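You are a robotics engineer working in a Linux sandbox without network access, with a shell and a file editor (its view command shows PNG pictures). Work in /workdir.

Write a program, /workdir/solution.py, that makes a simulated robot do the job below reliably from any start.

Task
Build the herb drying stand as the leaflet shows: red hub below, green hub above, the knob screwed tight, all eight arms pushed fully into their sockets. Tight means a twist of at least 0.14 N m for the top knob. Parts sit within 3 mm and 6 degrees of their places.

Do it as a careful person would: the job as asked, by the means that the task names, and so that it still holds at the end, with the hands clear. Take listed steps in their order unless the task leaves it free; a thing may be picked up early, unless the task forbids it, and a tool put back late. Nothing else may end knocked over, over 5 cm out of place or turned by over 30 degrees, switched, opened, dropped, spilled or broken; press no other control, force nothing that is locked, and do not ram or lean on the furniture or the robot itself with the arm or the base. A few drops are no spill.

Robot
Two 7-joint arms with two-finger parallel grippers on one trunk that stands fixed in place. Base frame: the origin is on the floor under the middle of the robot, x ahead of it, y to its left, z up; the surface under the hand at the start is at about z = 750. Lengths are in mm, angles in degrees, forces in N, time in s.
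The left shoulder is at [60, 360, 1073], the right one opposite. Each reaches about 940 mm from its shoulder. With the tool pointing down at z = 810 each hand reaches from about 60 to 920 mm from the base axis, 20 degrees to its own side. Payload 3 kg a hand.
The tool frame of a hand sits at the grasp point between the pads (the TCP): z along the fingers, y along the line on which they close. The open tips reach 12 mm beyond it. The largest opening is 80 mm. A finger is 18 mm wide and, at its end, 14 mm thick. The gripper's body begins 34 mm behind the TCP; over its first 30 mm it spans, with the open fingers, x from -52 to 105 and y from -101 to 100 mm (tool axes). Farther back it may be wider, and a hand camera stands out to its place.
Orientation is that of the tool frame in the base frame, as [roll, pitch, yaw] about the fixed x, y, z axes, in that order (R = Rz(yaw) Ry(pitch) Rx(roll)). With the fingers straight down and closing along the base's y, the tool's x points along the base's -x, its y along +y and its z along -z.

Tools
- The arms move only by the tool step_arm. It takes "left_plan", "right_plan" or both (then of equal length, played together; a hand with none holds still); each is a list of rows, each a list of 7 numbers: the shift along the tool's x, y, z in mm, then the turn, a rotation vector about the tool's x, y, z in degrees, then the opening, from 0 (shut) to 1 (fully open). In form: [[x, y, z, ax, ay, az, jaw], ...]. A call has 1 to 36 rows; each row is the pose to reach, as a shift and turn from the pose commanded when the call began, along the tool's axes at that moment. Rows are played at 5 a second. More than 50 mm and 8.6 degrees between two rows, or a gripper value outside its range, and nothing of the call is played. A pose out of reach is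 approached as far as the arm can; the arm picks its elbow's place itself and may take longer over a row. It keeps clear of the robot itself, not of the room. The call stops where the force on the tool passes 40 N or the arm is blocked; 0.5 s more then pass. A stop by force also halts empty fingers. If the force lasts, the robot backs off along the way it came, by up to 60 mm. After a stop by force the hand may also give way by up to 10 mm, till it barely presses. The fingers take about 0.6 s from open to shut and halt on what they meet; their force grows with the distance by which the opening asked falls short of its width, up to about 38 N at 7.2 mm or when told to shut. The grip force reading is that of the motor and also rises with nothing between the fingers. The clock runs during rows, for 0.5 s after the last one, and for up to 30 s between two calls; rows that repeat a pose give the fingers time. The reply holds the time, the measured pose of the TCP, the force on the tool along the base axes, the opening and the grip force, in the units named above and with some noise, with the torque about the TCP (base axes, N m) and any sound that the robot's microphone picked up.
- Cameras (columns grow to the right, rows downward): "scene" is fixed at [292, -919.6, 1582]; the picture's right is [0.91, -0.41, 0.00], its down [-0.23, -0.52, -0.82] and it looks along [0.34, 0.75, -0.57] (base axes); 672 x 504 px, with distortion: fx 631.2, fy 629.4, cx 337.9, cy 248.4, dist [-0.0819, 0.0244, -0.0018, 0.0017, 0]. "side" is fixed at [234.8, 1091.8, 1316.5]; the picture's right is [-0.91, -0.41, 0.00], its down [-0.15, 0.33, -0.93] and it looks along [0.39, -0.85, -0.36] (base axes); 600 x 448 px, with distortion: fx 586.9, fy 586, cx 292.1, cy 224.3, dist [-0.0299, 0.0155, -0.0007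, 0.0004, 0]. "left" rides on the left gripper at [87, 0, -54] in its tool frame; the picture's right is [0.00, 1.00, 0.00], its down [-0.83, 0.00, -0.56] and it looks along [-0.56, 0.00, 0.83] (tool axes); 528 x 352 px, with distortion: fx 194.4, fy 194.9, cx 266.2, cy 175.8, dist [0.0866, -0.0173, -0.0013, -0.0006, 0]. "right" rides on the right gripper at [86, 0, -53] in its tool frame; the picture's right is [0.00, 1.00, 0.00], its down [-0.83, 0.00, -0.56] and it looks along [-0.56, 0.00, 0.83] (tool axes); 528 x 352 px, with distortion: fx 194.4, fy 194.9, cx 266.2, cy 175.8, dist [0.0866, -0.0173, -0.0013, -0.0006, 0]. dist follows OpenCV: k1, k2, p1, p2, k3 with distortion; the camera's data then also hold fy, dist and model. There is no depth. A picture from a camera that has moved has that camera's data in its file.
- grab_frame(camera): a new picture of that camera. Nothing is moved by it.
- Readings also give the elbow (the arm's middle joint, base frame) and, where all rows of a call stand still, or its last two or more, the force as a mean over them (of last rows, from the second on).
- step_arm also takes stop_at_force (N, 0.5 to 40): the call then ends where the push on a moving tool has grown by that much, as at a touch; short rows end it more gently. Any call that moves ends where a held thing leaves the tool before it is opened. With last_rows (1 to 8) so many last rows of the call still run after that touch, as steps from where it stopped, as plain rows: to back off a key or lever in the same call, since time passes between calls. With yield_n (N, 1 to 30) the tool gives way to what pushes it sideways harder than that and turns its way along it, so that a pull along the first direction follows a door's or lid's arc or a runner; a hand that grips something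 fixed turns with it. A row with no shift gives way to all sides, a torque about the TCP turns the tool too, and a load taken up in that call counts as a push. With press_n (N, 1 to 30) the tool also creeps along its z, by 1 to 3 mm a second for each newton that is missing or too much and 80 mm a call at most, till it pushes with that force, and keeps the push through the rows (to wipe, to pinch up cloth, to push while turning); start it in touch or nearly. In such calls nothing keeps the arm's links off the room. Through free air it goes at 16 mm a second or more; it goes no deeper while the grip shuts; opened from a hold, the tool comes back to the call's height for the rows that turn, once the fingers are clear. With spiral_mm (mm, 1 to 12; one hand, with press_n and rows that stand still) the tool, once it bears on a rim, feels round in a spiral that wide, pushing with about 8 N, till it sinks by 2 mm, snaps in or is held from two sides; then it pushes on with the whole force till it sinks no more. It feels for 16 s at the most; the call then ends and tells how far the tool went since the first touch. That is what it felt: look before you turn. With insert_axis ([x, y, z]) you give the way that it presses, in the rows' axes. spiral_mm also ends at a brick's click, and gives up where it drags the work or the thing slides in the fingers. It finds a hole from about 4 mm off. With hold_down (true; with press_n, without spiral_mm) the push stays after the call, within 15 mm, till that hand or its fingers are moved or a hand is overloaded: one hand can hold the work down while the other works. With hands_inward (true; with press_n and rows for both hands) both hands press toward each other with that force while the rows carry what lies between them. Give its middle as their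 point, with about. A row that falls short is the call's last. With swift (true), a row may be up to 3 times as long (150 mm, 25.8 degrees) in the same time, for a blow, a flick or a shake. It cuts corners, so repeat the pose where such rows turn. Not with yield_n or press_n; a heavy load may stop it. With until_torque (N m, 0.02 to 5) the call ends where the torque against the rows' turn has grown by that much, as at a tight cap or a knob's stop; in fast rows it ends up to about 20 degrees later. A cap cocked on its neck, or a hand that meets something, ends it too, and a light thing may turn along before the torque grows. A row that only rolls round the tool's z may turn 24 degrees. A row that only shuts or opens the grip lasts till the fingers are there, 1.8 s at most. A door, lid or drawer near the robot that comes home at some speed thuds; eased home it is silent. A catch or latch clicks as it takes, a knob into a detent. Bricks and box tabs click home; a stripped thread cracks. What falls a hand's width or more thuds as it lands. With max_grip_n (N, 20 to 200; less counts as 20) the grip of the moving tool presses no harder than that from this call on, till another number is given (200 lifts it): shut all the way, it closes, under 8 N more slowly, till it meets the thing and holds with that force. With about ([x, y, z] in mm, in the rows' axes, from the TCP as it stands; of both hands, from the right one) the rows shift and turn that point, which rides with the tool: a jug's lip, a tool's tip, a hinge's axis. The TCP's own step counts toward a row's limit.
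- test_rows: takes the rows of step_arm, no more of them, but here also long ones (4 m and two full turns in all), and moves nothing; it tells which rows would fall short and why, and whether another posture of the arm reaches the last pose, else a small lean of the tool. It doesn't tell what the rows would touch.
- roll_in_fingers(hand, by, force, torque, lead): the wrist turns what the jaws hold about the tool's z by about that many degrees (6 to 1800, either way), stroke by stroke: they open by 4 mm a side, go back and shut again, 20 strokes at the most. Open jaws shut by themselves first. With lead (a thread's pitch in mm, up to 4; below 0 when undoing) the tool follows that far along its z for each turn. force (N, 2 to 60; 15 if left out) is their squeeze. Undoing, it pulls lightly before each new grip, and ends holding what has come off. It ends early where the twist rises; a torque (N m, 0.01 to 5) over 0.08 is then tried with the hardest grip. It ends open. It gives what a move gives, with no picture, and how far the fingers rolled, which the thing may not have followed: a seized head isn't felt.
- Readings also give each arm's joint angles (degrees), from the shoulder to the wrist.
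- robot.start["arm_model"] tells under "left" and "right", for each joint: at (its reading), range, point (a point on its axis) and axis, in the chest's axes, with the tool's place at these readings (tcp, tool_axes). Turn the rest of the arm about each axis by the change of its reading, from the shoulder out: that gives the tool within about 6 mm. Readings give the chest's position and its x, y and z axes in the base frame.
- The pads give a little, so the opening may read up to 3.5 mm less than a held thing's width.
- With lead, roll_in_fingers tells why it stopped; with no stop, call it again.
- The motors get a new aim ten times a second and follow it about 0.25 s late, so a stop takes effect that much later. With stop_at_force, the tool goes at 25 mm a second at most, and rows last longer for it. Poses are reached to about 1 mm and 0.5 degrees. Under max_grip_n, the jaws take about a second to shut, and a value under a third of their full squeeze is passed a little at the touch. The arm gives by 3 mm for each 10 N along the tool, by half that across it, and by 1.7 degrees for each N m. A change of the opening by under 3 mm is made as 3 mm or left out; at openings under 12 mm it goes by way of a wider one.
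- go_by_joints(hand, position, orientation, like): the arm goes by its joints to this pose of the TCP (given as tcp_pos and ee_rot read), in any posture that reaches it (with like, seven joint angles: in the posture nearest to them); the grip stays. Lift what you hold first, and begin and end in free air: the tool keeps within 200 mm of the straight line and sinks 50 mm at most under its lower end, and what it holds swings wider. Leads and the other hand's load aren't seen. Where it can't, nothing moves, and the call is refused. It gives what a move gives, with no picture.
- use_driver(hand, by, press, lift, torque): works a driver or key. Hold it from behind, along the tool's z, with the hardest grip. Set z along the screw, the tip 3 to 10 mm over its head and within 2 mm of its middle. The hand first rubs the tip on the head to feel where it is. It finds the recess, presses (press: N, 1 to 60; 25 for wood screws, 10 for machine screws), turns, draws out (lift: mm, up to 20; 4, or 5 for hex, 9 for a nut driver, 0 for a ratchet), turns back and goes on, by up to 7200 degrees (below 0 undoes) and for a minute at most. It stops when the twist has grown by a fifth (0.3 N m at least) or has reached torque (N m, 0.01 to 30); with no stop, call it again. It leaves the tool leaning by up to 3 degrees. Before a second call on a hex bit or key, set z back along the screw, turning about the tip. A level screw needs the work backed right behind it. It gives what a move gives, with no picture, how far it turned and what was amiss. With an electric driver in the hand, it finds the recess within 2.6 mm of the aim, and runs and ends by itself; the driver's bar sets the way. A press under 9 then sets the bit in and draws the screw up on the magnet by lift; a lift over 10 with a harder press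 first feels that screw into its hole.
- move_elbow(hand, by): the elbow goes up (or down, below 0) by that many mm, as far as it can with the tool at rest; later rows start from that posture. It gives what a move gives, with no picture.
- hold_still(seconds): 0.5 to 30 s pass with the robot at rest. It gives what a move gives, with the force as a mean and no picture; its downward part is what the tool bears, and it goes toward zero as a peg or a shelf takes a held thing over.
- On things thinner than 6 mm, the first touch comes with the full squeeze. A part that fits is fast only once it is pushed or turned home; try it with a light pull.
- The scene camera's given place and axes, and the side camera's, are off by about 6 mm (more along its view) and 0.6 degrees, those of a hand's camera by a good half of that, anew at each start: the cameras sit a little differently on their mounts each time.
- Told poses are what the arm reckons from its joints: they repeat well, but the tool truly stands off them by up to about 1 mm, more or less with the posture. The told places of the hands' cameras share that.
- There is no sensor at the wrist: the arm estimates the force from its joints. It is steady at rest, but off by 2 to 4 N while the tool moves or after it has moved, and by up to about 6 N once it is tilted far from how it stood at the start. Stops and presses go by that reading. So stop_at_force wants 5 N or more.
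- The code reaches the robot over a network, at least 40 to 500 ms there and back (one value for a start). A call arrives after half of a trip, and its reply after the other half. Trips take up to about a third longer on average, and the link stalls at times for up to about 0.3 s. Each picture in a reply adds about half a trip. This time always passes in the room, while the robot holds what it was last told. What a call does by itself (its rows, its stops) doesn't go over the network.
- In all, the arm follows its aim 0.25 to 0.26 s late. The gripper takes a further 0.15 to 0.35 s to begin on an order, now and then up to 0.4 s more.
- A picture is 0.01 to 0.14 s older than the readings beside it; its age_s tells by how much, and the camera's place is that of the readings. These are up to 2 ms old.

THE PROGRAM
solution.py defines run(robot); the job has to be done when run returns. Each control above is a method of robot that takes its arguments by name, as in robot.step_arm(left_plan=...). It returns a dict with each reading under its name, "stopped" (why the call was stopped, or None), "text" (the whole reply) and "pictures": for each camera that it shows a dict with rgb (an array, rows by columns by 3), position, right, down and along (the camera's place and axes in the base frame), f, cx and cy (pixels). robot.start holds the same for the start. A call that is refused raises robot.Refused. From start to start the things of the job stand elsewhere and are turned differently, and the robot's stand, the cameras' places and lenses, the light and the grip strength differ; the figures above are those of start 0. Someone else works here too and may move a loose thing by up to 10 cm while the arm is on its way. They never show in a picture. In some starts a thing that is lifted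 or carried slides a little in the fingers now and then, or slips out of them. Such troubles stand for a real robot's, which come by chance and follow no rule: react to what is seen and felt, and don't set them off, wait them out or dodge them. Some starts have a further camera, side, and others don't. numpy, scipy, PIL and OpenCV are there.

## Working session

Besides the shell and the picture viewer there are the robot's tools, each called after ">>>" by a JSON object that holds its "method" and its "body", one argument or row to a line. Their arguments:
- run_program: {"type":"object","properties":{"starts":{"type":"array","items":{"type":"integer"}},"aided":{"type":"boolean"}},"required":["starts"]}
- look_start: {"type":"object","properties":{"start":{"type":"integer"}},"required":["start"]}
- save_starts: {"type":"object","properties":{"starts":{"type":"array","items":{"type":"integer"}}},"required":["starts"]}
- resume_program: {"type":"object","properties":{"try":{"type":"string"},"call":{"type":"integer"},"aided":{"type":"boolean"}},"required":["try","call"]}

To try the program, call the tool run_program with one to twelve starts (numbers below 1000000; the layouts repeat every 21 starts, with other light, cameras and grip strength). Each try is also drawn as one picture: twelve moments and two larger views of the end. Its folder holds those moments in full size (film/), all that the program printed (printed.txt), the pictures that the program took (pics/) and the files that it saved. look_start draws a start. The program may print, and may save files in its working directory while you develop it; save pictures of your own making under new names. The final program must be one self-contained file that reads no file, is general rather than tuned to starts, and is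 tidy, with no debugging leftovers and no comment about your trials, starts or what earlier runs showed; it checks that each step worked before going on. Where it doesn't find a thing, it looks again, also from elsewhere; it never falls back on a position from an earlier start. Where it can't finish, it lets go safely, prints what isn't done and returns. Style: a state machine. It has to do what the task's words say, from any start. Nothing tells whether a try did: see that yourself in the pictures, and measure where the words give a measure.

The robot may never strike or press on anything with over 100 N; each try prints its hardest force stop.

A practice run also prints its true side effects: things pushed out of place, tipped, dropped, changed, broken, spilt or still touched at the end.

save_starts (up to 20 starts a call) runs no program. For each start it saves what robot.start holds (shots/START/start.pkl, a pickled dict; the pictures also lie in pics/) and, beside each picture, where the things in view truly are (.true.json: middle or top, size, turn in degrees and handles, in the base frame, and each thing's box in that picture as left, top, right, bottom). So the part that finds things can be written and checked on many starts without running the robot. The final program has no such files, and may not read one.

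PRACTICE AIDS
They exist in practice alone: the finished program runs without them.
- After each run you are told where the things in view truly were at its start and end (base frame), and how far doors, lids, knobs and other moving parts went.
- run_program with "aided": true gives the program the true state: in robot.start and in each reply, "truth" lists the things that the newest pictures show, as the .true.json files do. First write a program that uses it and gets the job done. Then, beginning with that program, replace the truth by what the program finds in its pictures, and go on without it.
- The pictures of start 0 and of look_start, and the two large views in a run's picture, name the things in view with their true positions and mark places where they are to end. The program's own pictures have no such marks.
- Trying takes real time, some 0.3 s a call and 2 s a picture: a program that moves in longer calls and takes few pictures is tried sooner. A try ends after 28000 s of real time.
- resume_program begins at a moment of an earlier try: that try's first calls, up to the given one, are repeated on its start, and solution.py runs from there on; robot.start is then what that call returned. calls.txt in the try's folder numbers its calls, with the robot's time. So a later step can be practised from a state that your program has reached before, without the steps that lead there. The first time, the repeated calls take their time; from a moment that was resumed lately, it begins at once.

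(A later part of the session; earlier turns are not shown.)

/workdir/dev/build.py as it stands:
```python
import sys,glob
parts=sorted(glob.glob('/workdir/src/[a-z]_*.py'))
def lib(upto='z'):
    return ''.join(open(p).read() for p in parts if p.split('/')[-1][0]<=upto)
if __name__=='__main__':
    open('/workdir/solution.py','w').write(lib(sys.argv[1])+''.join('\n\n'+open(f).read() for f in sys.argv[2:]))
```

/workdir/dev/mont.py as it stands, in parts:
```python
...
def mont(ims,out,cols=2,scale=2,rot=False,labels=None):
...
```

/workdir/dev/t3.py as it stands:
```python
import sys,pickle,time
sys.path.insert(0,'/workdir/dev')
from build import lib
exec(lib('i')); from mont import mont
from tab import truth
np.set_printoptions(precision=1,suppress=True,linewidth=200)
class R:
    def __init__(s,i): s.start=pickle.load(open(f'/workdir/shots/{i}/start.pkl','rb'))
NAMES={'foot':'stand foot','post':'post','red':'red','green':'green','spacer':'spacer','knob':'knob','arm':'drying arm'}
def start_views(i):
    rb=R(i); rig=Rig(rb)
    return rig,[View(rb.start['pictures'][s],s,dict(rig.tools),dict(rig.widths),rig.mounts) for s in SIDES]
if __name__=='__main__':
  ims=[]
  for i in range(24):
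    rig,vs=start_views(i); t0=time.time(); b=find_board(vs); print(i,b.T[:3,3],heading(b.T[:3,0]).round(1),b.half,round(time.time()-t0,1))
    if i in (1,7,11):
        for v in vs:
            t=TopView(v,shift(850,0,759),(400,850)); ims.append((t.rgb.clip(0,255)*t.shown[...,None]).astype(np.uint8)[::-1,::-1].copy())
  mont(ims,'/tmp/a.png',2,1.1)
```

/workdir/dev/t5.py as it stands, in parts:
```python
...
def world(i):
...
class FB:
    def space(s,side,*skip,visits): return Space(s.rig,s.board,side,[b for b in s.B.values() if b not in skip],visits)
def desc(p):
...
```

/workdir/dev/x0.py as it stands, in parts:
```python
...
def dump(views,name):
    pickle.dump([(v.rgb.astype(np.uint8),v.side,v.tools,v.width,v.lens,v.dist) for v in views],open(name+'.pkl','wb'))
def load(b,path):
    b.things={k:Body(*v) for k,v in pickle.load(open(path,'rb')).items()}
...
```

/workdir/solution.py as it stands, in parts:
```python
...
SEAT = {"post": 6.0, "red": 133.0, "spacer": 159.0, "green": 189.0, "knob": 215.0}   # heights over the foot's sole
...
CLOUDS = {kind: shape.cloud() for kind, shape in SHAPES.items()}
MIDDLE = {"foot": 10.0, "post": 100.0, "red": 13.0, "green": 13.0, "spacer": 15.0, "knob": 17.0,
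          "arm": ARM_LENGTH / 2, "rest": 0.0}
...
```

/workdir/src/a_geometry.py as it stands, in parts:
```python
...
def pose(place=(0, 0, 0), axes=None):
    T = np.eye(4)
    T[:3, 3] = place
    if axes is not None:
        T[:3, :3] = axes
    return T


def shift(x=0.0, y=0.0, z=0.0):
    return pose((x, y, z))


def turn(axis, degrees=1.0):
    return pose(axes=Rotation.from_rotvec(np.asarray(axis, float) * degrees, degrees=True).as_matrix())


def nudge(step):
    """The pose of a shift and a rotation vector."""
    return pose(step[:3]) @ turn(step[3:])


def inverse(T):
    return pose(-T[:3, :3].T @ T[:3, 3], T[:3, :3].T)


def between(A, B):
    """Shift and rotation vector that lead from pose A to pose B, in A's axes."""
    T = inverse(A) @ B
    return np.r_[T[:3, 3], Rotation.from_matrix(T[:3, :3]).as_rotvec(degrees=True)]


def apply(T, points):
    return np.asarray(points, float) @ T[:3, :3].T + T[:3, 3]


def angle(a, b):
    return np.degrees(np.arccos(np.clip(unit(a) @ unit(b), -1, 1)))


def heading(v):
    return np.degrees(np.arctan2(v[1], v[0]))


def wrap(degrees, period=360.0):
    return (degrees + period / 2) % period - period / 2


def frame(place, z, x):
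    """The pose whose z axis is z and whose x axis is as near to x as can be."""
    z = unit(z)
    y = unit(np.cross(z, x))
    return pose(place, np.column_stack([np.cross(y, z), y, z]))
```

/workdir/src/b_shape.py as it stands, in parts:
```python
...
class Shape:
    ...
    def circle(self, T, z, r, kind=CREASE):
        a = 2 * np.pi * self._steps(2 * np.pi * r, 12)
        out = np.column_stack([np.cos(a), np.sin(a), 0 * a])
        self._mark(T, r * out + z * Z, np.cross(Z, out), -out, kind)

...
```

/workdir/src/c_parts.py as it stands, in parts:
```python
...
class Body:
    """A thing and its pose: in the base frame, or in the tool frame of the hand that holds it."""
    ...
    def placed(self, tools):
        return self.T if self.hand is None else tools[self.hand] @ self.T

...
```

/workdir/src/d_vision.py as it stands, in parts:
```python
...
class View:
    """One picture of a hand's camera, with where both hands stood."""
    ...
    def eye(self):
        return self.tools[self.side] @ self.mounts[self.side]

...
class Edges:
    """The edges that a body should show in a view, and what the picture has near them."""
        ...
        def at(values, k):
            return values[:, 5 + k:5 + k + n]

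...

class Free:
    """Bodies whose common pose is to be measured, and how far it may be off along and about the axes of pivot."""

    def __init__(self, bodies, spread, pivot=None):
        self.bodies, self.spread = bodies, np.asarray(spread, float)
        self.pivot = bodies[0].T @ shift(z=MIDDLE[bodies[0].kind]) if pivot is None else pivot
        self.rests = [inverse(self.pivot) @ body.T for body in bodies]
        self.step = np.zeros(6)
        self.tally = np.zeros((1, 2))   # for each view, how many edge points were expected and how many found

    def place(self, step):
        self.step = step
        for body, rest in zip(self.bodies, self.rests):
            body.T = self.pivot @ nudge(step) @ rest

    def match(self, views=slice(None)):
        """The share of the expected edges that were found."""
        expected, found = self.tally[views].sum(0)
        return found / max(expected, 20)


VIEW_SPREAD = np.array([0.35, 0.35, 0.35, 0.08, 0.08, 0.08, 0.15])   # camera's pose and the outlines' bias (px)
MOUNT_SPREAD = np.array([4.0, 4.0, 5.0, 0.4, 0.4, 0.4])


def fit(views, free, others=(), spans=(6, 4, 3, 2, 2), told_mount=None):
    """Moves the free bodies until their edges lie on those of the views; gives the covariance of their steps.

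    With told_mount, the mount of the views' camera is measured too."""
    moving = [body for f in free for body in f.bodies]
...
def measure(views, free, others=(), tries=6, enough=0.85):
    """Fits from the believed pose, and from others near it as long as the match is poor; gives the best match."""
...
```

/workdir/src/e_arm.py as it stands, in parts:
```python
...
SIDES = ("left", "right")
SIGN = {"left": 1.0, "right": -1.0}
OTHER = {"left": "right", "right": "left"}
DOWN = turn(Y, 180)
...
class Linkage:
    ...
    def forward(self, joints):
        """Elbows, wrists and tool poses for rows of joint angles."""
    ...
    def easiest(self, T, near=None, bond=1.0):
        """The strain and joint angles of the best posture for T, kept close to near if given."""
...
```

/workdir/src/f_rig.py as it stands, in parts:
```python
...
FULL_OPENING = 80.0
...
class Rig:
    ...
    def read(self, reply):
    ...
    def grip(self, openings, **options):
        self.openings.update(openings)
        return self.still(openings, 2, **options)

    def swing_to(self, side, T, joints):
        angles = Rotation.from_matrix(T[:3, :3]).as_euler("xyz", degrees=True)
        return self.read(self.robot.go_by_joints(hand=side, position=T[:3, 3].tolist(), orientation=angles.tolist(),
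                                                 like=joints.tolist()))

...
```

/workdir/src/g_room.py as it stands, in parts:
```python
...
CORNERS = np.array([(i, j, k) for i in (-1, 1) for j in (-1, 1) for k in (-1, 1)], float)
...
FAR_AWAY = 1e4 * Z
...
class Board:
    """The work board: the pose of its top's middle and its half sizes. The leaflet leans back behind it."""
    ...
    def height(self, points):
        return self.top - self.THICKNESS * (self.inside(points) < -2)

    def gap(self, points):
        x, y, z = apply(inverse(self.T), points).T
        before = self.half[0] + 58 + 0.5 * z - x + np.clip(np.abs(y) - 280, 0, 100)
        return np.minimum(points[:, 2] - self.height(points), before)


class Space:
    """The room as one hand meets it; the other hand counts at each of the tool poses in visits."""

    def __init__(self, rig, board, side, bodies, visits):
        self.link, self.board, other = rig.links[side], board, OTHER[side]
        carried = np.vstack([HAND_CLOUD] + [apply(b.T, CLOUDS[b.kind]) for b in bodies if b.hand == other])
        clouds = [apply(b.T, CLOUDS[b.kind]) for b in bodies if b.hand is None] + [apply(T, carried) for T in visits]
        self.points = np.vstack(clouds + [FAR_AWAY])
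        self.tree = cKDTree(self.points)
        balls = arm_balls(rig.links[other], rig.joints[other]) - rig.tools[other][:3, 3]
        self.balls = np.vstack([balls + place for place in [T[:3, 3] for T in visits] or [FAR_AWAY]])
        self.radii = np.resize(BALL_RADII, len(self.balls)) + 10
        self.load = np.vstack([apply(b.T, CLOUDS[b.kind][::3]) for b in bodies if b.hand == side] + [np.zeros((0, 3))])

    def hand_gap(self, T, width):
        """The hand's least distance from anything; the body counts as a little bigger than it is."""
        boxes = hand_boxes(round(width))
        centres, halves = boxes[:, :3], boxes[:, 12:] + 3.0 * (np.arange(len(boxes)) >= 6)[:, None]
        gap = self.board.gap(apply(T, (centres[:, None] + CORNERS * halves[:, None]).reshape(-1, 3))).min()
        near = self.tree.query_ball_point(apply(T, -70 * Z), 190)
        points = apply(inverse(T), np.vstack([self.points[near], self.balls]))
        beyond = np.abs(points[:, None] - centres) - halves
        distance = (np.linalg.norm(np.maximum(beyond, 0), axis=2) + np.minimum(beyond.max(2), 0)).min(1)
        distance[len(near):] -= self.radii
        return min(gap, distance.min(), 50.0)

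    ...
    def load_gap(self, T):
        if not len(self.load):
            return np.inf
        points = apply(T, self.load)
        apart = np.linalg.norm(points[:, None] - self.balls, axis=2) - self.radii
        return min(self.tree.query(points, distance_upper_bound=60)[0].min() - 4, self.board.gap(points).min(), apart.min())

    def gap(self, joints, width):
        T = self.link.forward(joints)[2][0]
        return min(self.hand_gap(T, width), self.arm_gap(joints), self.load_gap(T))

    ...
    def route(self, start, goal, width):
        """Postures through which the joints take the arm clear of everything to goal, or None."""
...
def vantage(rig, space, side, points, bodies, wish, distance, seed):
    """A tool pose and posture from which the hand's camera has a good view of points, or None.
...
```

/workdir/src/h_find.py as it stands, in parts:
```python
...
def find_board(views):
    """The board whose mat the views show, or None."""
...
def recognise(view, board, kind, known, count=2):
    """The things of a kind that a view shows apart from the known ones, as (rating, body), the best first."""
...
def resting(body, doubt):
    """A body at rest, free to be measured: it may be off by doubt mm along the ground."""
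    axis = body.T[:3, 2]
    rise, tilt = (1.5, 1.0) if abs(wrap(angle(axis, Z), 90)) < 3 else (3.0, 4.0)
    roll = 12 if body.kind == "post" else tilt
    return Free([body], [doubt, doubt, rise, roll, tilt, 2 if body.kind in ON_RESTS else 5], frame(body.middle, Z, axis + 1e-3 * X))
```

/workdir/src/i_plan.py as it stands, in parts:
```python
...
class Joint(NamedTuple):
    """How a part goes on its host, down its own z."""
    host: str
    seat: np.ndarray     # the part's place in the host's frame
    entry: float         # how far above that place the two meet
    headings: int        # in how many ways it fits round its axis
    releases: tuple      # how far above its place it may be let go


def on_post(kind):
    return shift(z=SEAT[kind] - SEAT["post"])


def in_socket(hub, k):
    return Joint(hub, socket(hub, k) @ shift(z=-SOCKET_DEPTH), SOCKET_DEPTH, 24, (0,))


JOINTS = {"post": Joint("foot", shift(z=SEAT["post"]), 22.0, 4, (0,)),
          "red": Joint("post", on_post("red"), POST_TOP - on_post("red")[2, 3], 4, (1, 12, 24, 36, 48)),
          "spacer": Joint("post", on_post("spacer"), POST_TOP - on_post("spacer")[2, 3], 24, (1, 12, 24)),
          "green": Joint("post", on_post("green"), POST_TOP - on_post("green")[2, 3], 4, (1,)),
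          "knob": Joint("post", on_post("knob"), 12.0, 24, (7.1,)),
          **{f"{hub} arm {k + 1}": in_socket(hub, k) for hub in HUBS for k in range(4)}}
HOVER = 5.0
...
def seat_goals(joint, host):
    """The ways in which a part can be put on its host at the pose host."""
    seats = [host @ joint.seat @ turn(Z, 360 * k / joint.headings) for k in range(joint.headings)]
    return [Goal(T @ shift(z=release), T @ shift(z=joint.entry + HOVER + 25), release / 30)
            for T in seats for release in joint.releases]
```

```bash
cd /workdir; python3 - <<'E'
p='src/d_vision.py'; s=open(p).read()
a=s.index('class Free:'); b=s.index('VIEW_SPREAD =')
s=s[:a]+'''class Free:
    """Bodies whose common pose is to be measured, and how far it may be off along and about the axes of pivot.

    Riders move with them, but their edges are not looked at."""

    def __init__(self, bodies, spread, pivot=None, riders=()):
        self.bodies, self.riders, self.spread = bodies, list(riders), np.asarray(spread, float)
        self.pivot = bodies[0].T @ shift(z=MIDDLE[bodies[0].kind]) if pivot is None else pivot
        self.rests = [inverse(self.pivot) @ body.T for body in bodies + self.riders]
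        self.step = np.zeros(6)
        self.tally = np.zeros((1, 2))   # for each view, how many edge points were expected and how many found

    def place(self, step):
        self.step = step
        for body, rest in zip(self.bodies + self.riders, self.rests):
            body.T = self.pivot @ nudge(step) @ rest

    def match(self, views=slice(None)):
        """The share of the expected edges that were found."""
        expected, found = self.tally[views].sum(0)
        return found / max(expected, 20)

    def lever(self, point, tools):
        """How a point (base frame) that rides with the bodies moves with their step."""
        T = self.bodies[0].placed(tools) @ inverse(self.rests[0])
        return T[:3, :3] @ np.hstack([np.eye(3), np.radians(np.cross(np.eye(3), apply(inverse(T), point))).T])


'''+s[b:]
open(p,'w').write(s)

p='src/g_room.py'; s=open(p).read()
s=s.replace('''the other hand counts at each of the tool poses in visits."""

    def __init__(self, rig, board, side, bodies, visits):
        self.link, self.board, other = rig.links[side], board, OTHER[side]
''','''the other hand counts at each of the tool poses in visits.

    Headroom keeps the hand that much higher over the board, where things may lie that it doesn't know of."""

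    def __init__(self, rig, board, side, bodies, visits, headroom):
        self.link, self.board, self.headroom, other = rig.links[side], board, headroom, OTHER[side]
''')
s=s.replace("gap = self.board.gap(apply(T, (centres[:, None] + CORNERS * halves[:, None]).reshape(-1, 3))).min()","gap = self.board.gap(apply(T, (centres[:, None] + CORNERS * halves[:, None]).reshape(-1, 3)), self.headroom).min()")
s=s.replace("self.board.gap(points).min(), apart.min())","self.board.gap(points, self.headroom).min(), apart.min())")
s=s.replace("    def gap(self, points):","    def gap(self, points, headroom=0.0):").replace("points[:, 2] - self.height(points), before","points[:, 2] - self.height(points) - headroom, before")
open(p,'w').write(s)

p='src/i_plan.py'; s=open(p).read()
s=s.replace('''Joint("post", on_post("knob"), 12.0, 24, (7.1,))''','''Joint("green", shift(z=SEAT["knob"] - SEAT["green"]), 12.0, 24, (6.0,))''')
s=s.replace("(1, 12, 24, 36, 48)","(1, 12, 24, 36, 50)")
s=s.replace("22.0, 4, (0,))","22.0, 4, (-1,))").replace("SOCKET_DEPTH, 24, (0,))","SOCKET_DEPTH, 24, (-2,))")
s=s.replace("release / 30)","max(release, 0) / 30)")
s=s.replace("# how far above its place it may be let go","# how far above its place it may be let go; below 0 it is pushed home")
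s=s.replace('''**{f"{hub} arm {k + 1}": in_socket(hub, k) for hub in HUBS for k in range(4)}}''','''**{f"{hub} arm {k + 1}": in_socket(hub, k) for hub in HUBS for k in range(4)}}''')
open(p,'w').write(s)
p='dev/t5.py'; s=open(p).read()
s=s.replace("not in skip],visits)","not in skip],visits,0)")
open(p,'w').write(s)
E
cat > src/j_bench.py <<'E'


# ----------------------------------------------------------------------------
# The bench: what is where, and getting about on it
# ----------------------------------------------------------------------------

KIT = {"foot": 1, "red": 1, "green": 1, "spacer": 1, "knob": 1, "post": 1, "arm": 8}
REST_PLACES = {"arm": (20, 110), "post": (10, 175)}
HEADROOM = 25.0
GOOD, FAIR = 0.8, 0.55   # shares of a thing's edges that must be found


class Trouble(Exception):
    """A step did not go as it should."""


def pieces(link, start, goal):
    """Postures up to goal, so near each other that the tool goes about straight between them."""
    middle = (start + goal) / 2
    a, m, b = link.forward(np.array([start, middle, goal]))[2][:, :3, 3]
    if np.linalg.norm(m - (a + b) / 2) < 40:
        return [goal]
    return pieces(link, start, middle) + pieces(link, middle, goal)


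def from_above(slant, slack):
    """A wish to look down at about that many degrees from the vertical."""
    return lambda way, tool: ((angle(way, Z) - slant) / slack) ** 2


class Bench:
    def __init__(self, robot):
        self.rig = Rig(robot)
        self.board = Board(shift(700, 0, TABLE_HEIGHT + Board.THICKNESS), (200, 450))   # the area to search at first
        self.things = []
        self.stand = {}       # the parts that are in their places, by the name of their joint
        self.looks = 0

    def bodies(self, *skip):
        return [body for body in self.things if body not in skip]

    def loose(self, kind):
        return [body for body in self.things if body.kind == kind and body not in self.stand.values()]

    def riders(self, name):
        """The parts that sit on a part of the stand, directly or on others."""
        names = [other for other in self.stand if other in JOINTS and JOINTS[other].host == name]
        return [body for other in names for body in [self.stand[other]] + self.riders(other)]

    def nearer_hand(self, point):
        return min(SIDES, key=lambda side: np.linalg.norm(point - self.rig.links[side].shoulder))

    def space(self, side, *skip, visits=None, headroom=0.0):
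        visits = [self.rig.tools[OTHER[side]]] if visits is None else visits
        return Space(self.rig, self.board, side, self.bodies(*skip), visits, headroom)

    # Moving through free air

    def travel(self, side, T, joints=None):
        rig, link = self.rig, self.rig.links[side]
        if joints is None:
            joints = link.easiest(T, rig.joints[side], 0.12)[1]
        way = None if joints is None else self.space(side, headroom=HEADROOM).route(rig.joints[side], joints, rig.widths[side])
        if way is None:
            raise Trouble(f"no free way for the {side} hand")
        stops = [rig.joints[side]]
        for goal in way:
            stops += pieces(link, stops[-1], goal)
        for q in stops[1:]:
            try:
                stopped = rig.swing_to(side, T if q is joints else link.forward(q)[2][0], q)
            except rig.robot.Refused as refusal:
                stopped = str(refusal)
            if stopped:
                raise Trouble(f"the {side} arm did not get through: {stopped}")

    def park(self, side):
        T = shift(480, 420 * SIGN[side], self.board.top + 270) @ turn(Z, -60 * SIGN[side]) @ DOWN
        if np.linalg.norm(self.rig.tools[side][:3, 3] - T[:3, 3]) > 30:
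            self.travel(side, T)

    def watch(self, side, points, wish, distance=(105, 170), skip=(), visits=()):
        """Takes a hand to where its camera sees the points well, clear of the other's visits, and a picture there."""
        self.looks += 1
        if self.rig.openings[side] < FULL_OPENING - 5:
            self.rig.grip({side: FULL_OPENING})
        space = self.space(side, visits=[self.rig.tools[OTHER[side]], *visits], headroom=HEADROOM)
        found = vantage(self.rig, space, side, points, self.bodies(*skip), wish, distance, self.looks)
        if found is None:
            raise Trouble(f"no place for the {side} hand to look from")
        self.travel(side, *found)
        return self.rig.look(side)

    def watch_alone(self, points, wish, side=None, **options):
        side = side or self.nearer_hand(points.mean(0))
        self.park(OTHER[side])
        return self.watch(side, points, wish, **options)

    # Finding out where things are

    def overview(self):
        """Pictures from above of the board's three thirds."""
        x, y = self.board.half
        for middle in (0.64 * y, 0, -0.64 * y):
            patch = [(u, middle + v, 15) for u in np.linspace(-x, x + 40, 5) for v in np.linspace(-y, y, 5) * 0.36]
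            yield self.watch_alone(apply(self.board.T, patch), from_above(0, 18), distance=(250, 320))

    def take_stock(self, views, kinds):
        """Adds the things of these kinds that the views show and that are not yet known."""
        for kind in kinds:
            missing = KIT[kind] - sum(body.kind == kind for body in self.things)
            found = [option for view in views if missing for option in recognise(view, self.board, kind, self.things, missing + 1)]
            for _, body in sorted(found, key=first, reverse=True):
                taken = cKDTree(np.vstack([apply(b.T, CLOUDS[b.kind]) for b in self.things if b.kind != "rest"] + [FAR_AWAY]))
                if missing and np.mean(taken.query(apply(body.T, CLOUDS[kind]))[0] < 8) < 0.3:
                    self.things.append(body)
                    missing -= 1

    def add_rests(self):
        for body in self.loose("arm") + self.loose("post"):
            if body.middle[2] > self.board.top + ON_RESTS[body.kind] - 4:
                for z in REST_PLACES[body.kind]:
                    place = apply(body.T, z * Z)
                    self.things.append(Body("rest", frame((*place[:2], self.board.top + ON_RESTS["arm"]), body.T[:3, 2], Z)))

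    def calibrate(self, side, foot):
        """Measures how a hand's camera really sits on its mount, from several sides of the foot."""
        rig, views, places = self.rig, [], []
        points = apply(foot.T, CLOUDS["foot"][::9])

        def unlike_before(way, tool):
            turned = [np.linalg.norm(between(view.tools[side], tool)[3:]) for view in views]
            apart = [angle(way, view.eye[:3, 3] - foot.middle) for view in views]
            return from_above(30, 25)(way, tool) + 4 * np.sum(np.exp(-np.square(turned) / 70 ** 2) + np.exp(-np.square(apart) / 30 ** 2))

        for _ in range(8):
            view = self.watch_alone(points, unlike_before, side, distance=(135, 190), skip=[foot])
            seen = Body("foot", foot.T)
            free = Free([seen], [8, 8, 5, 0.5, 0.5, 20])
            fit([view], [free], self.bodies(foot), spans=(16, 12, 8, 6))
            if measure([view], free, self.bodies(foot)) > FAIR:
                views.append(view)
                places.append(seen.T[:3, 3])
            if len(views) == 5:
                break
        else:
            raise Trouble(f"the {side} camera does not see the foot well")
        rows = np.vstack([np.hstack([np.eye(3), -view.eye[:3, :3]]) for view in views] + [np.eye(6)[3:] / 6])
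        solution = np.linalg.lstsq(rows, np.r_[np.ravel(places), 0, 0, 0], rcond=None)[0]
        rig.mounts[side] = rig.mounts[side] @ pose(solution[3:])
        foot.T = pose((*solution[:2], self.board.top), seen.T[:3, :3])
        free = Free([foot], [3, 3, 1.5, 0.2, 0.2, 10])
        fit(views, [free], self.bodies(foot), (6, 4, 3, 2, 2, 2), rig.told_mounts[side])
        if min(free.match([k]) for k in range(len(views))) < FAIR:
            rig.mounts[side] = rig.told_mounts[side]
            raise Trouble(f"the {side} camera's pictures of the foot disagree")
        self.board = Board(pose((*self.board.T[:2, 3], foot.T[2, 3]), self.board.T[:3, :3]), self.board.half)

    def locate(self, kind, body=None):
        """A loose thing of a kind (body, if that is still to be found), measured from near, and the view of it."""
        for _ in range(5):
            if body is None and not self.loose(kind):
                for view in self.overview():
                    self.take_stock([view], [kind])
                    if self.loose(kind):
                        break
            if not self.loose(kind):
                continue
            body = body or self.loose(kind)[0]
            believed, others = body.middle, self.bodies(body)
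            near = (150, 200) if kind == "post" else (115, 170)
            view = self.watch_alone(apply(body.T, CLOUDS[kind][::7]), from_above(20, 25), distance=near, skip=[body])
            match = measure([view], resting(body, 3), others)
            for _, seen in recognise(view, self.board, kind, others)[:1] if match < GOOD else ():
                rating = measure([view], resting(seen, 1), others)
                if rating > match + 0.03:
                    body.T, match = seen.T, rating
            if match < FAIR:
                self.things.remove(body)
                body = None
            elif np.linalg.norm(body.middle - believed) < 30:
                return body, view
        raise Trouble(f"the {kind} is not to be found")
E
cat > dev/x3.py <<'E'
import pickle,time
np.set_printoptions(precision=2,suppress=True,linewidth=200)
VIEWS=[]
_look=Rig.look
def look(self,side):
    v=_look(self,side); VIEWS.append((v.rgb.astype(np.uint8),v.side,v.tools,dict(self.widths),v.lens,v.dist)); return v
Rig.look=look
def run(robot):
    t0=time.time(); b=Bench(robot); r=b.rig
    def say(*a): print(round(time.time()-t0),r.reply['time_s'],*a)
    try:
        vs=[View(robot.start['pictures'][s],s,dict(r.tools),dict(r.widths),r.mounts) for s in SIDES]
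        b.board=find_board(vs); ov=list(b.overview()); say('overview')
        b.board=find_board(ov); say(b.board.T[:3,3],b.board.half)
        b.take_stock(ov,KIT); say([(t.kind,t.middle.round()) for t in b.things])
        foot=b.loose('foot')[0]
        for s in ('right','left','right'):
            r.mounts[s]=r.told_mounts[s]
            b.calibrate(s,foot); say(s,between(r.told_mounts[s],r.mounts[s]),foot.T[:3,3],heading(foot.T[:3,0]))
        for k in ('red','green','knob','spacer','post','arm'):
            body,v=b.locate(k); say(k,body.middle,body.T[:3,2],heading(body.T[:3,0]),measure([v],resting(body,1),b.bodies(body)))
    finally:
        pickle.dump((VIEWS,r.told_mounts,r.mounts),open('views.pkl','wb'))
E
python3 dev/build.py j dev/x3.py; python3 -c "import solution"
```

```text
(no output)
```

>>> {"method": "run_program", "body": {
  "starts": [1,7,11]
}}

```text
start 1: the program ran to its end; ended at 161 s after 65 calls; force stops 0; side effects: none; picture: runs/017_start1/film.png
truly, at the start (base frame, mm): herb stand post middle [850.0, 191.0, 782.0], turned 160.0 degrees; hub spacer middle [645.0, -20.0, 774.0], turned -124.0 degrees; drying arm middle [770.0, 195.0, 773.0], turned 0.0 degrees; drying arm middle [724.0, 195.0, 773.0], turned 0.0 degrees; drying arm middle [678.0, 195.0, 773.0], turned 0.0 degrees; drying arm middle [632.0, 195.0, 773.0], turned 0.0 degrees; red hub middle [739.0, -167.0, 772.0], turned 87.0 degrees; drying arm middle [770.0, -295.0, 773.0], turned 0.0 degrees; drying arm middle [724.0, -295.0, 773.0], turned 0.0 degrees; drying arm middle [678.0, -295.0, 773.0], turned 0.0 degrees; drying arm middle [632.0, -295.0, 773.0], turned 0.0 degrees; green hub middle [901.0, -289.0, 769.0], turned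 2.0 degrees; top knob middle [826.0, -144.0, 775.0], turned -149.0 degrees; herb stand work board middle [740.0, -50.0, 765.0], turned -90.0 degrees; herb stand foot middle [790.0, -50.0, 773.0], turned -90.0 degrees
truly, at the end (base frame, mm): herb stand post middle [850.0, 191.0, 782.0], turned 160.0 degrees; hub spacer middle [645.0, -20.0, 774.0], turned -124.0 degrees; drying arm middle [770.0, 195.0, 773.0], turned 0.0 degrees; drying arm middle [724.0, 195.0, 773.0], turned 0.0 degrees; drying arm middle [678.0, 195.0, 773.0], turned 0.0 degrees; drying arm middle [632.0, 195.0, 773.0], turned 0.0 degrees; red hub middle [739.0, -167.0, 772.0], turned 87.0 degrees; drying arm middle [770.0, -295.0, 773.0], turned 0.0 degrees; drying arm middle [724.0, -295.0, 773.0], turned 0.0 degrees; drying arm middle [678.0, -295.0, 773.0], turned 0.0 degrees; drying arm middle [632.0, -295.0, 773.0], turned 0.0 degrees; green hub middle [901.0, -289.0, 769.0], turned 2.0 degrees; top knob middle [826.0, -144.0, 775.0], turned -149.0 degrees; herb stand foot middle [790.0, -50.0, 773.0], turned -90.0 degrees; herb stand work board middle [740.0, -50.0, 765.0], turned -90.0 degrees; herb stand leaflet middle [1076.0, -11.0, 883.0], turned -86.0 degrees
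14 18.7 overview
15 18.7 [740.86 -51.19 759.  ] [151.32 420.46]
58 18.7 [('foot', array([792., -51., 769.])), ('red', array([ 742., -166.,  772.])), ('green', array([ 908., -289.,  766.])), ('spacer', array([646., -20., 774.])), ('knob', array([ 828., -146.,  776.])), ('post', array([854., 202., 782.])), ('arm', array([ 774., -295.,  772.])), ('arm', array([629., 193., 773.])), ('arm', array([ 727., -295.,  773.])), ('arm', array([721., 192., 772.])), ('arm', array([ 680., -295.,  773.])), ('arm', array([675., 192., 772.])), ('arm', array([768., 191., 772.])), ('arm', array([ 634., -315.,  773.]))]
81 68.8 right [-0.33  2.64  2.95  0.61  0.17 -0.13] [789.64 -50.51 758.04] -0.14089929580815058
100 99.7 left [ 0.9   2.59  1.56  0.27 -0.38  0.15] [790.6  -50.26 757.7 ] -0.7202553023785285
118 129.5 right [ 0.23  3.28  2.49  0.65 -0.04 -0.3 ] [789.54 -50.5  758.84] -0.09254508759723698
120 132.2 red [ 738.94 -167.32  771.55] [0.01 0.02 1.  ] 86.5198115166539 0.9685956333395369
124 135.7 green [ 900.48 -289.45  768.01] [0.38 0.01 0.93] 1.9194774260835996 0.8728053505300901
128 139.5 knob [ 824.91 -144.44  778.8 ] [ 0.03 -0.02  1.  ] 0.5519996658368839 0.7491431837191349
130 142.6 spacer [644.35 -21.   773.77] [-0.   -0.01  1.  ] 0.46289959056936164 0.8799863980063131
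135 151.7 post [850.84 203.8  781.98] [-0.01 -1.    0.  ] 179.22292528811144 0.9619857774153175
140 160.9 arm [ 769.94 -294.67  772.57] [-0.   -1.    0.02] 89.79405841511877 0.9663537882185429

start 7: the program ran to its end; ended at 190 s after 67 calls; force stops 0; side effects: none; picture: runs/017_start7/film.png
truly, at the start (base frame, mm): herb stand post middle [850.0, 291.0, 782.0], turned 155.0 degrees; hub spacer middle [638.0, 70.0, 774.0], turned -172.0 degrees; drying arm middle [770.0, 295.0, 773.0], turned 0.0 degrees; drying arm middle [724.0, 295.0, 773.0], turned 0.0 degrees; drying arm middle [678.0, 295.0, 773.0], turned 0.0 degrees; drying arm middle [632.0, 295.0, 773.0], turned 0.0 degrees; red hub middle [658.0, -23.0, 772.0], turned 117.0 degrees; drying arm middle [770.0, -195.0, 773.0], turned 0.0 degrees; drying arm middle [724.0, -195.0, 773.0], turned 0.0 degrees; drying arm middle [678.0, -195.0, 773.0], turned 0.0 degrees; drying arm middle [632.0, -195.0, 773.0], turned 0.0 degrees; green hub middle [837.0, -295.0, 772.0], turned 29.0 degrees; top knob middle [908.0, 85.0, 766.0], turned 142.0 degrees; herb stand work board middle [740.0, 50.0, 765.0], turned -90.0 degrees; herb stand foot middle [790.0, 50.0, 773.0], turned -90.0 degrees
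truly, at the end (base frame, mm): herb stand post middle [850.0, 291.0, 782.0], turned 155.0 degrees; hub spacer middle [638.0, 70.0, 774.0], turned -172.0 degrees; drying arm middle [770.0, 295.0, 773.0], turned 0.0 degrees; drying arm middle [724.0, 295.0, 773.0], turned 0.0 degrees; drying arm middle [678.0, 295.0, 773.0], turned 0.0 degrees; drying arm middle [632.0, 295.0, 773.0], turned 0.0 degrees; red hub middle [658.0, -23.0, 772.0], turned 117.0 degrees; drying arm middle [770.0, -195.0, 773.0], turned 0.0 degrees; drying arm middle [724.0, -195.0, 773.0], turned 0.0 degrees; drying arm middle [678.0, -195.0, 773.0], turned 0.0 degrees; drying arm middle [632.0, -195.0, 773.0], turned 0.0 degrees; green hub middle [837.0, -295.0, 772.0], turned 29.0 degrees; top knob middle [908.0, 85.0, 766.0], turned 142.0 degrees; herb stand work board middle [740.0, 50.0, 765.0], turned -90.0 degrees; herb stand foot middle [790.0, 50.0, 773.0], turned -90.0 degrees
truly, parts that move: kitchen scale tare button slides from 0 (shut) to 2 (open) mm: -0 at the start, -0 to -0 on the way, -0 at the end
14 21.7 overview
16 21.7 [740.81  50.28 759.  ] [149.01 418.86]
54 21.7 [('foot', array([790.,  51., 767.])), ('red', array([658., -20., 769.])), ('green', array([ 838., -294.,  770.])), ('spacer', array([633.,  73., 773.])), ('knob', array([907.,  85., 768.])), ('post', array([848., 300., 778.])), ('arm', array([ 681., -195.,  773.])), ('arm', array([630., 295., 771.])), ('arm', array([ 772., -194.,  771.])), ('arm', array([ 726., -194.,  771.])), ('arm', array([722., 294., 771.])), ('arm', array([768., 294., 771.])), ('arm', array([ 635., -195.,  773.])), ('arm', array([676., 295., 771.]))]
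80 79.9 right [-1.78  4.78 -2.41  0.94  0.03  0.09] [789.42  51.02 759.29] -0.36934993296115215
99 113.2 left [ 0.42  4.73 -4.55  1.09  0.02 -0.68] [789.66  49.92 760.01] -0.10382363605785888
119 147.6 right [-3.15  5.23 -3.1   0.88  0.38  0.25] [789.46  51.22 760.18] 0.051310198414423275
122 152.3 red [657.29 -22.19 773.05] [ 0.01 -0.02  1.  ] 26.60900309816519 0.9648478920415551
124 156.8 green [ 837.   -293.47  772.96] [ 0.02 -0.    1.  ] 28.374665699434406 0.9616610050593627
132 168.2 knob [906.31  84.82 771.4 ] [-0. -0.  1.] 0.9864472621600071 0.7834599087898733
136 175.0 spacer [637.69  68.76 776.02] [-0.01 -0.01  1.  ] 1.0234324276365703 0.8969417005825259
139 179.2 post [848.86 301.54 781.63] [ 0.   -1.   -0.01] -91.38690291906336 0.9801266983131393
144 189.4 arm [ 678.28 -194.41  773.24] [-0.   -1.    0.01] 90.02419755110266 0.9751063764173644

start 11: the program ran to its end; ended at 158 s after 65 calls; force stops 0; side effects: none; picture: runs/017_start11/film.png
truly, at the start (base frame, mm): herb stand post middle [850.0, 91.0, 782.0], turned 159.0 degrees; hub spacer middle [617.0, -138.0, 774.0], turned -120.0 degrees; drying arm middle [770.0, 95.0, 773.0], turned 0.0 degrees; drying arm middle [724.0, 95.0, 773.0], turned 0.0 degrees; drying arm middle [678.0, 95.0, 773.0], turned 0.0 degrees; drying arm middle [632.0, 95.0, 773.0], turned 0.0 degrees; red hub middle [903.0, -272.0, 768.0], turned 179.0 degrees; drying arm middle [770.0, -395.0, 773.0], turned 0.0 degrees; drying arm middle [724.0, -395.0, 773.0], turned 0.0 degrees; drying arm middle [678.0, -395.0, 773.0], turned 0.0 degrees; drying arm middle [632.0, -395.0, 773.0], turned 0.0 degrees; green hub middle [847.0, -455.0, 772.0], turned 167.0 degrees; top knob middle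 [721.0, -274.0, 775.0], turned 52.0 degrees
truly, at the end (base frame, mm): herb stand post middle [850.0, 91.0, 782.0], turned 159.0 degrees; hub spacer middle [617.0, -138.0, 774.0], turned -120.0 degrees; drying arm middle [770.0, 95.0, 773.0], turned 0.0 degrees; drying arm middle [724.0, 95.0, 773.0], turned 0.0 degrees; drying arm middle [678.0, 95.0, 773.0], turned 0.0 degrees; drying arm middle [632.0, 95.0, 773.0], turned 0.0 degrees; red hub middle [903.0, -272.0, 768.0], turned 179.0 degrees; drying arm middle [770.0, -395.0, 773.0], turned 0.0 degrees; drying arm middle [724.0, -395.0, 773.0], turned 0.0 degrees; drying arm middle [678.0, -395.0, 773.0], turned 0.0 degrees; drying arm middle [632.0, -395.0, 773.0], turned 0.0 degrees; green hub middle [847.0, -455.0, 772.0], turned 167.0 degrees; top knob middle [721.0, -274.0, 775.0], turned 52.0 degrees; herb stand work board middle [740.0, -150.0, 765.0], turned -90.0 degrees; herb stand foot middle [790.0, -150.0, 773.0], turned -90.0 degrees
13 18.3 overview
15 18.3 [ 739. -151.  759.] [152.41 423.09]
59 18.3 [('foot', array([ 792., -150.,  771.])), ('red', array([ 903., -273.,  766.])), ('green', array([ 846., -458.,  772.])), ('spacer', array([ 614., -138.,  774.])), ('knob', array([ 719., -274.,  776.])), ('post', array([846., 104., 784.])), ('arm', array([ 629., -397.,  773.])), ('arm', array([ 676., -397.,  773.])), ('arm', array([626.,  95., 773.])), ('arm', array([ 769., -397.,  773.])), ('arm', array([ 722., -397.,  773.])), ('arm', array([672.,  95., 773.])), ('arm', array([766.,  95., 773.])), ('arm', array([719.,  95., 772.]))]
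81 67.3 right [-0.34  3.6   3.99  0.72 -0.11  0.19] [ 789.63 -148.8   758.65] 0.05561174077292177
98 97.1 left [-5.66  2.54  3.13  0.67  0.32  0.39] [ 789.8  -149.78  758.97] 0.23784110922508403
117 127.8 right [-0.41  3.66  4.19  0.78 -0.05  0.09] [ 789.92 -149.16  758.53] -0.014988130944425608
120 131.8 red [ 903.27 -271.51  767.31] [0.32 0.02 0.95] -1.7549397926276056 0.9623243541889687
122 134.2 green [ 846.85 -454.27  771.11] [0.01 0.01 1.  ] 76.52426090348939 0.9483076747419574
124 136.4 knob [ 721.91 -273.15  776.49] [-0.   -0.02  1.  ] -0.08461855141122313 0.8579902462660153
126 138.6 spacer [ 616.37 -137.01  773.22] [0.01 0.   1.  ] -0.05298567222441214 0.9694805331002883
133 146.5 post [850.11 102.57 782.13] [ 0. -1.  0.] 177.122186150898 0.8863664610324394
139 158.1 arm [ 631.68 -396.64  773.51] [ 0. -1.  0.] 90.10987376815858 0.8928503285283628
```

```bash
cd /workdir/dev; cat > t7.py <<'E'
from t5 import *
np.set_printoptions(precision=2)
def loadviews(d):
    L,told,m=pickle.load(open(d+'/views.pkl','rb')); mounts=dict(m); vs=[]
    for rgb,side,tools,widths,lens,dist in L:
        vs.append(View(dict(rgb=rgb,f=lens[0,0],fy=lens[1,1],cx=lens[0,2],cy=lens[1,2],dist=dist),side,tools,widths,mounts))
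    return vs,told,mounts
def draw(view,bodies,sc=2):
    im=cv2.resize(view.rgb.astype(np.uint8),None,fx=sc,fy=sc,interpolation=cv2.INTER_CUBIC)
    for b in bodies:
        e=Edges(view,view.eye,b,bodies)
        for p,o,h in zip(e.pixels,e.outline,e.hole): cv2.circle(im,tuple(np.round((p+.5)*sc-.5).astype(int)),1,(255,255,0) if o else (255,0,255) if h else (0,255,255),-1)
    return im
if __name__=='__main__':
  for i in map(int,sys.argv[1:]):
    vs,told,mounts=loadviews(f'/workdir/runs/017_start{i}'); print(i,[v.side[0] for v in vs])
    m0=dict(mounts)
    for name,side,idx in (('r1','right',range(3,8)),('l','left',range(8,13)),('r2','right',range(13,18))):
        for mode in ('foot','all','all+ov'):
            mounts.update(m0); board,B=world(i); bs=[b for b in B.values() if b.kind!='rest']
            use=[vs[k] for k in idx]+([v for v in vs[:3] if v.side==side] if mode=='all+ov' else [])
            fs=[Free([B['foot']],[3,3,.5,.2,.2,10])]
            if mode!='foot':
                fs+=[Free([b],[3,3,.5,1,.5,3],frame(b.middle,Z,b.T[:3,2]+1e-3*X)) for b in bs if b.kind in ('arm','red','green','post') and abs(wrap(angle(b.T[:3,2],Z),90))<3]
            t0=time.time(); C=fit(use,fs,list(B.values()),(6,4,3,2,2,2),told[side]); n=6*len(fs)
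            print(name,mode.ljust(7),between(told[side],mounts[side]),'sd',np.sqrt(np.diag(C))[n:n+6],'foot',fs[0].step[:3],'rms',np.sqrt(np.mean([f.step[:3]**2 for f in fs],0)),round(time.time()-t0,1))
    if i==1: mont([draw(v,bs) for v in vs[:9]],'/tmp/a.png',3,.62)
E
export OMP_NUM_THREADS=1 OPENBLAS_NUM_THREADS=1; (python3 t7.py 1 > /tmp/o1 2>&1 & python3 t7.py 7 11 > /tmp/o2 2>&1; wait); cat /tmp/o1 /tmp/o2
```

```text
1 ['l', 'r', 'r', 'r', 'r', 'r', 'r', 'r', 'l', 'l', 'l', 'l', 'l', 'r', 'r', 'r', 'r', 'r', 'r', 'r', 'r', 'r', 'l', 'r']
r1 foot    [-0.38  3.16  2.49  0.66  0.22 -0.2 ] sd [0.41 0.39 0.39 0.09 0.16 0.18] foot [-0.48 -0.62 -0.32] rms [0.48 0.62 0.32] 0.3
r1 all     [-0.3   1.88  1.49 -0.1   0.2  -0.12] sd [0.27 0.27 0.24 0.06 0.1  0.11] foot [-0.73 -0.69  0.8 ] rms [0.83 0.89 0.34] 2.4
r1 all+ov  [-0.23  1.6   1.48 -0.19  0.23 -0.2 ] sd [0.19 0.25 0.21 0.05 0.05 0.06] foot [-0.6  -0.58  0.56] rms [0.91 0.79 0.33] 3.2
l foot    [ 0.87  3.21  0.88  0.26 -0.38  0.1 ] sd [0.43 0.42 0.41 0.09 0.16 0.17] foot [ 0.34 -0.14 -0.33] rms [0.34 0.14 0.33] 0.3
l all     [ 0.31  2.36 -0.17 -0.21 -0.1  -0.38] sd [0.26 0.27 0.24 0.06 0.09 0.1 ] foot [ 0.11 -0.17  0.65] rms [0.71 0.75 0.24] 2.3
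l all+ov  [ 0.21  2.26 -0.38 -0.32 -0.06 -0.41] sd [0.22 0.26 0.23 0.05 0.08 0.08] foot [ 0.03 -0.19  0.79] rms [0.91 0.41 0.28] 2.9
r2 foot    [ 0.17  3.37  2.3   0.64  0.   -0.34] sd [0.4  0.38 0.37 0.1  0.14 0.18] foot [-0.5  -0.54  0.05] rms [0.5  0.54 0.05] 0.3
r2 all     [-0.41  1.24  1.76 -0.24  0.24 -0.24] sd [0.25 0.26 0.24 0.06 0.08 0.12] foot [-0.45 -0.55  0.48] rms [0.85 0.69 0.21] 2.1
r2 all+ov  [-0.29  1.19  1.65 -0.26  0.22 -0.26] sd [0.19 0.22 0.21 0.05 0.05 0.07] foot [-0.4  -0.43  0.38] rms [0.73 0.54 0.22] 2.3
7 ['l', 'l', 'r', 'r', 'r', 'r', 'r', 'r', 'l', 'l', 'l', 'l', 'l', 'r', 'r', 'r', 'r', 'r', 'r', 'r', 'l', 'l', 'l', 'r']
r1 foot    [-1.62  4.9  -2.22  1.02 -0.02 -0.06] sd [0.4  0.42 0.4  0.09 0.15 0.16] foot [-0.67  0.91  0.1 ] rms [0.67 0.91 0.1 ] 0.3
r1 all     [-2.17  3.38 -3.17  0.33  0.21 -0.28] sd [0.28 0.28 0.25 0.06 0.1  0.1 ] foot [-0.97  0.72  0.86] rms [0.78 1.03 0.31] 2.4
r1 all+ov  [-2.56  3.47 -3.34  0.32  0.39 -0.45] sd [0.22 0.26 0.23 0.06 0.07 0.08] foot [-0.95  0.74  1.01] rms [0.87 1.35 0.33] 2.8
l foot    [ 0.45  4.37 -3.95  1.13 -0.02 -0.59] sd [0.48 0.4  0.41 0.09 0.18 0.22] foot [-0.16 -0.12  0.28] rms [0.16 0.12 0.28] 0.3
l all     [-0.19  2.36 -4.79  0.24  0.22 -0.54] sd [0.3  0.26 0.26 0.05 0.1  0.11] foot [-0.23 -0.1   1.4 ] rms [0.99 0.76 0.48] 2.2
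l all+ov  [-0.38  1.88 -4.71  0.16  0.3  -0.6 ] sd [0.21 0.22 0.22 0.04 0.05 0.07] foot [-0.23 -0.18  1.1 ] rms [0.89 0.73 0.39] 3.3
r2 foot    [-3.52  4.87 -2.34  1.    0.49  0.21] sd [0.38 0.42 0.43 0.1  0.15 0.17] foot [-0.27  1.15  0.17] rms [0.27 1.15 0.17] 0.3
r2 all     [-2.65  3.61 -2.9   0.4   0.24 -0.14] sd [0.25 0.31 0.26 0.06 0.09 0.1 ] foot [-0.73  0.85  0.99] rms [1.11 0.7  0.34] 2.3
r2 all+ov  [-3.    3.4  -3.09  0.32  0.41 -0.31] sd [0.22 0.29 0.24 0.06 0.06 0.08] foot [-0.75  0.81  1.08] rms [0.94 0.98 0.35] 2.1
11 ['l', 'r', 'r', 'r', 'r', 'r', 'r', 'r', 'l', 'l', 'l', 'l', 'l', 'r', 'r', 'r', 'r', 'r', 'r', 'r', 'r', 'r', 'l', 'r']
r1 foot    [-0.52  3.98  3.8   0.82  0.01  0.06] sd [0.42 0.4  0.4  0.09 0.17 0.19] foot [-0.45  1.06 -0.11] rms [0.45 1.06 0.11] 0.3
r1 all     [ 0.08  3.21  2.85  0.21 -0.16 -0.01] sd [0.28 0.3  0.25 0.07 0.1  0.11] foot [-0.71  0.94  1.31] rms [0.9  0.68 0.46] 1.6
r1 all+ov  [-0.04  2.24  2.8  -0.09 -0.08 -0.05] sd [0.21 0.24 0.22 0.05 0.05 0.07] foot [-0.62  1.01  0.98] rms [1.16 0.85 0.42] 3.3
l foot    [-5.36  2.65  3.14  0.66  0.17  0.57] sd [0.4  0.41 0.43 0.09 0.16 0.19] foot [-0.29  0.28  0.06] rms [0.29 0.28 0.06] 0.4
l all     [-4.84  1.92  2.11  0.17  0.04  0.45] sd [0.25 0.31 0.27 0.07 0.09 0.11] foot [-0.57  0.54  1.22] rms [1.15 0.75 0.54] 2.2
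l all+ov  [-4.77  1.99  1.98  0.13  0.05  0.46] sd [0.2  0.29 0.25 0.06 0.08 0.09] foot [-0.64  0.5   1.34] rms [1.01 0.94 0.52] 2.7
r2 foot    [-0.5   3.85  3.92  0.78  0.02  0.  ] sd [0.38 0.37 0.37 0.09 0.16 0.17] foot [-0.22  0.8  -0.15] rms [0.22 0.8  0.15] 0.4
r2 all     [-0.27  3.36  2.81  0.27  0.06 -0.18] sd [0.26 0.27 0.24 0.06 0.09 0.1 ] foot [-0.46  0.76  1.37] rms [1.12 1.47 0.49] 2.2
r2 all+ov  [ 0.02  2.16  2.88 -0.09 -0.06 -0.07] sd [0.2  0.22 0.21 0.04 0.05 0.07] foot [-0.39  0.84  0.92] rms [1.11 0.62 0.38] 3.4
```

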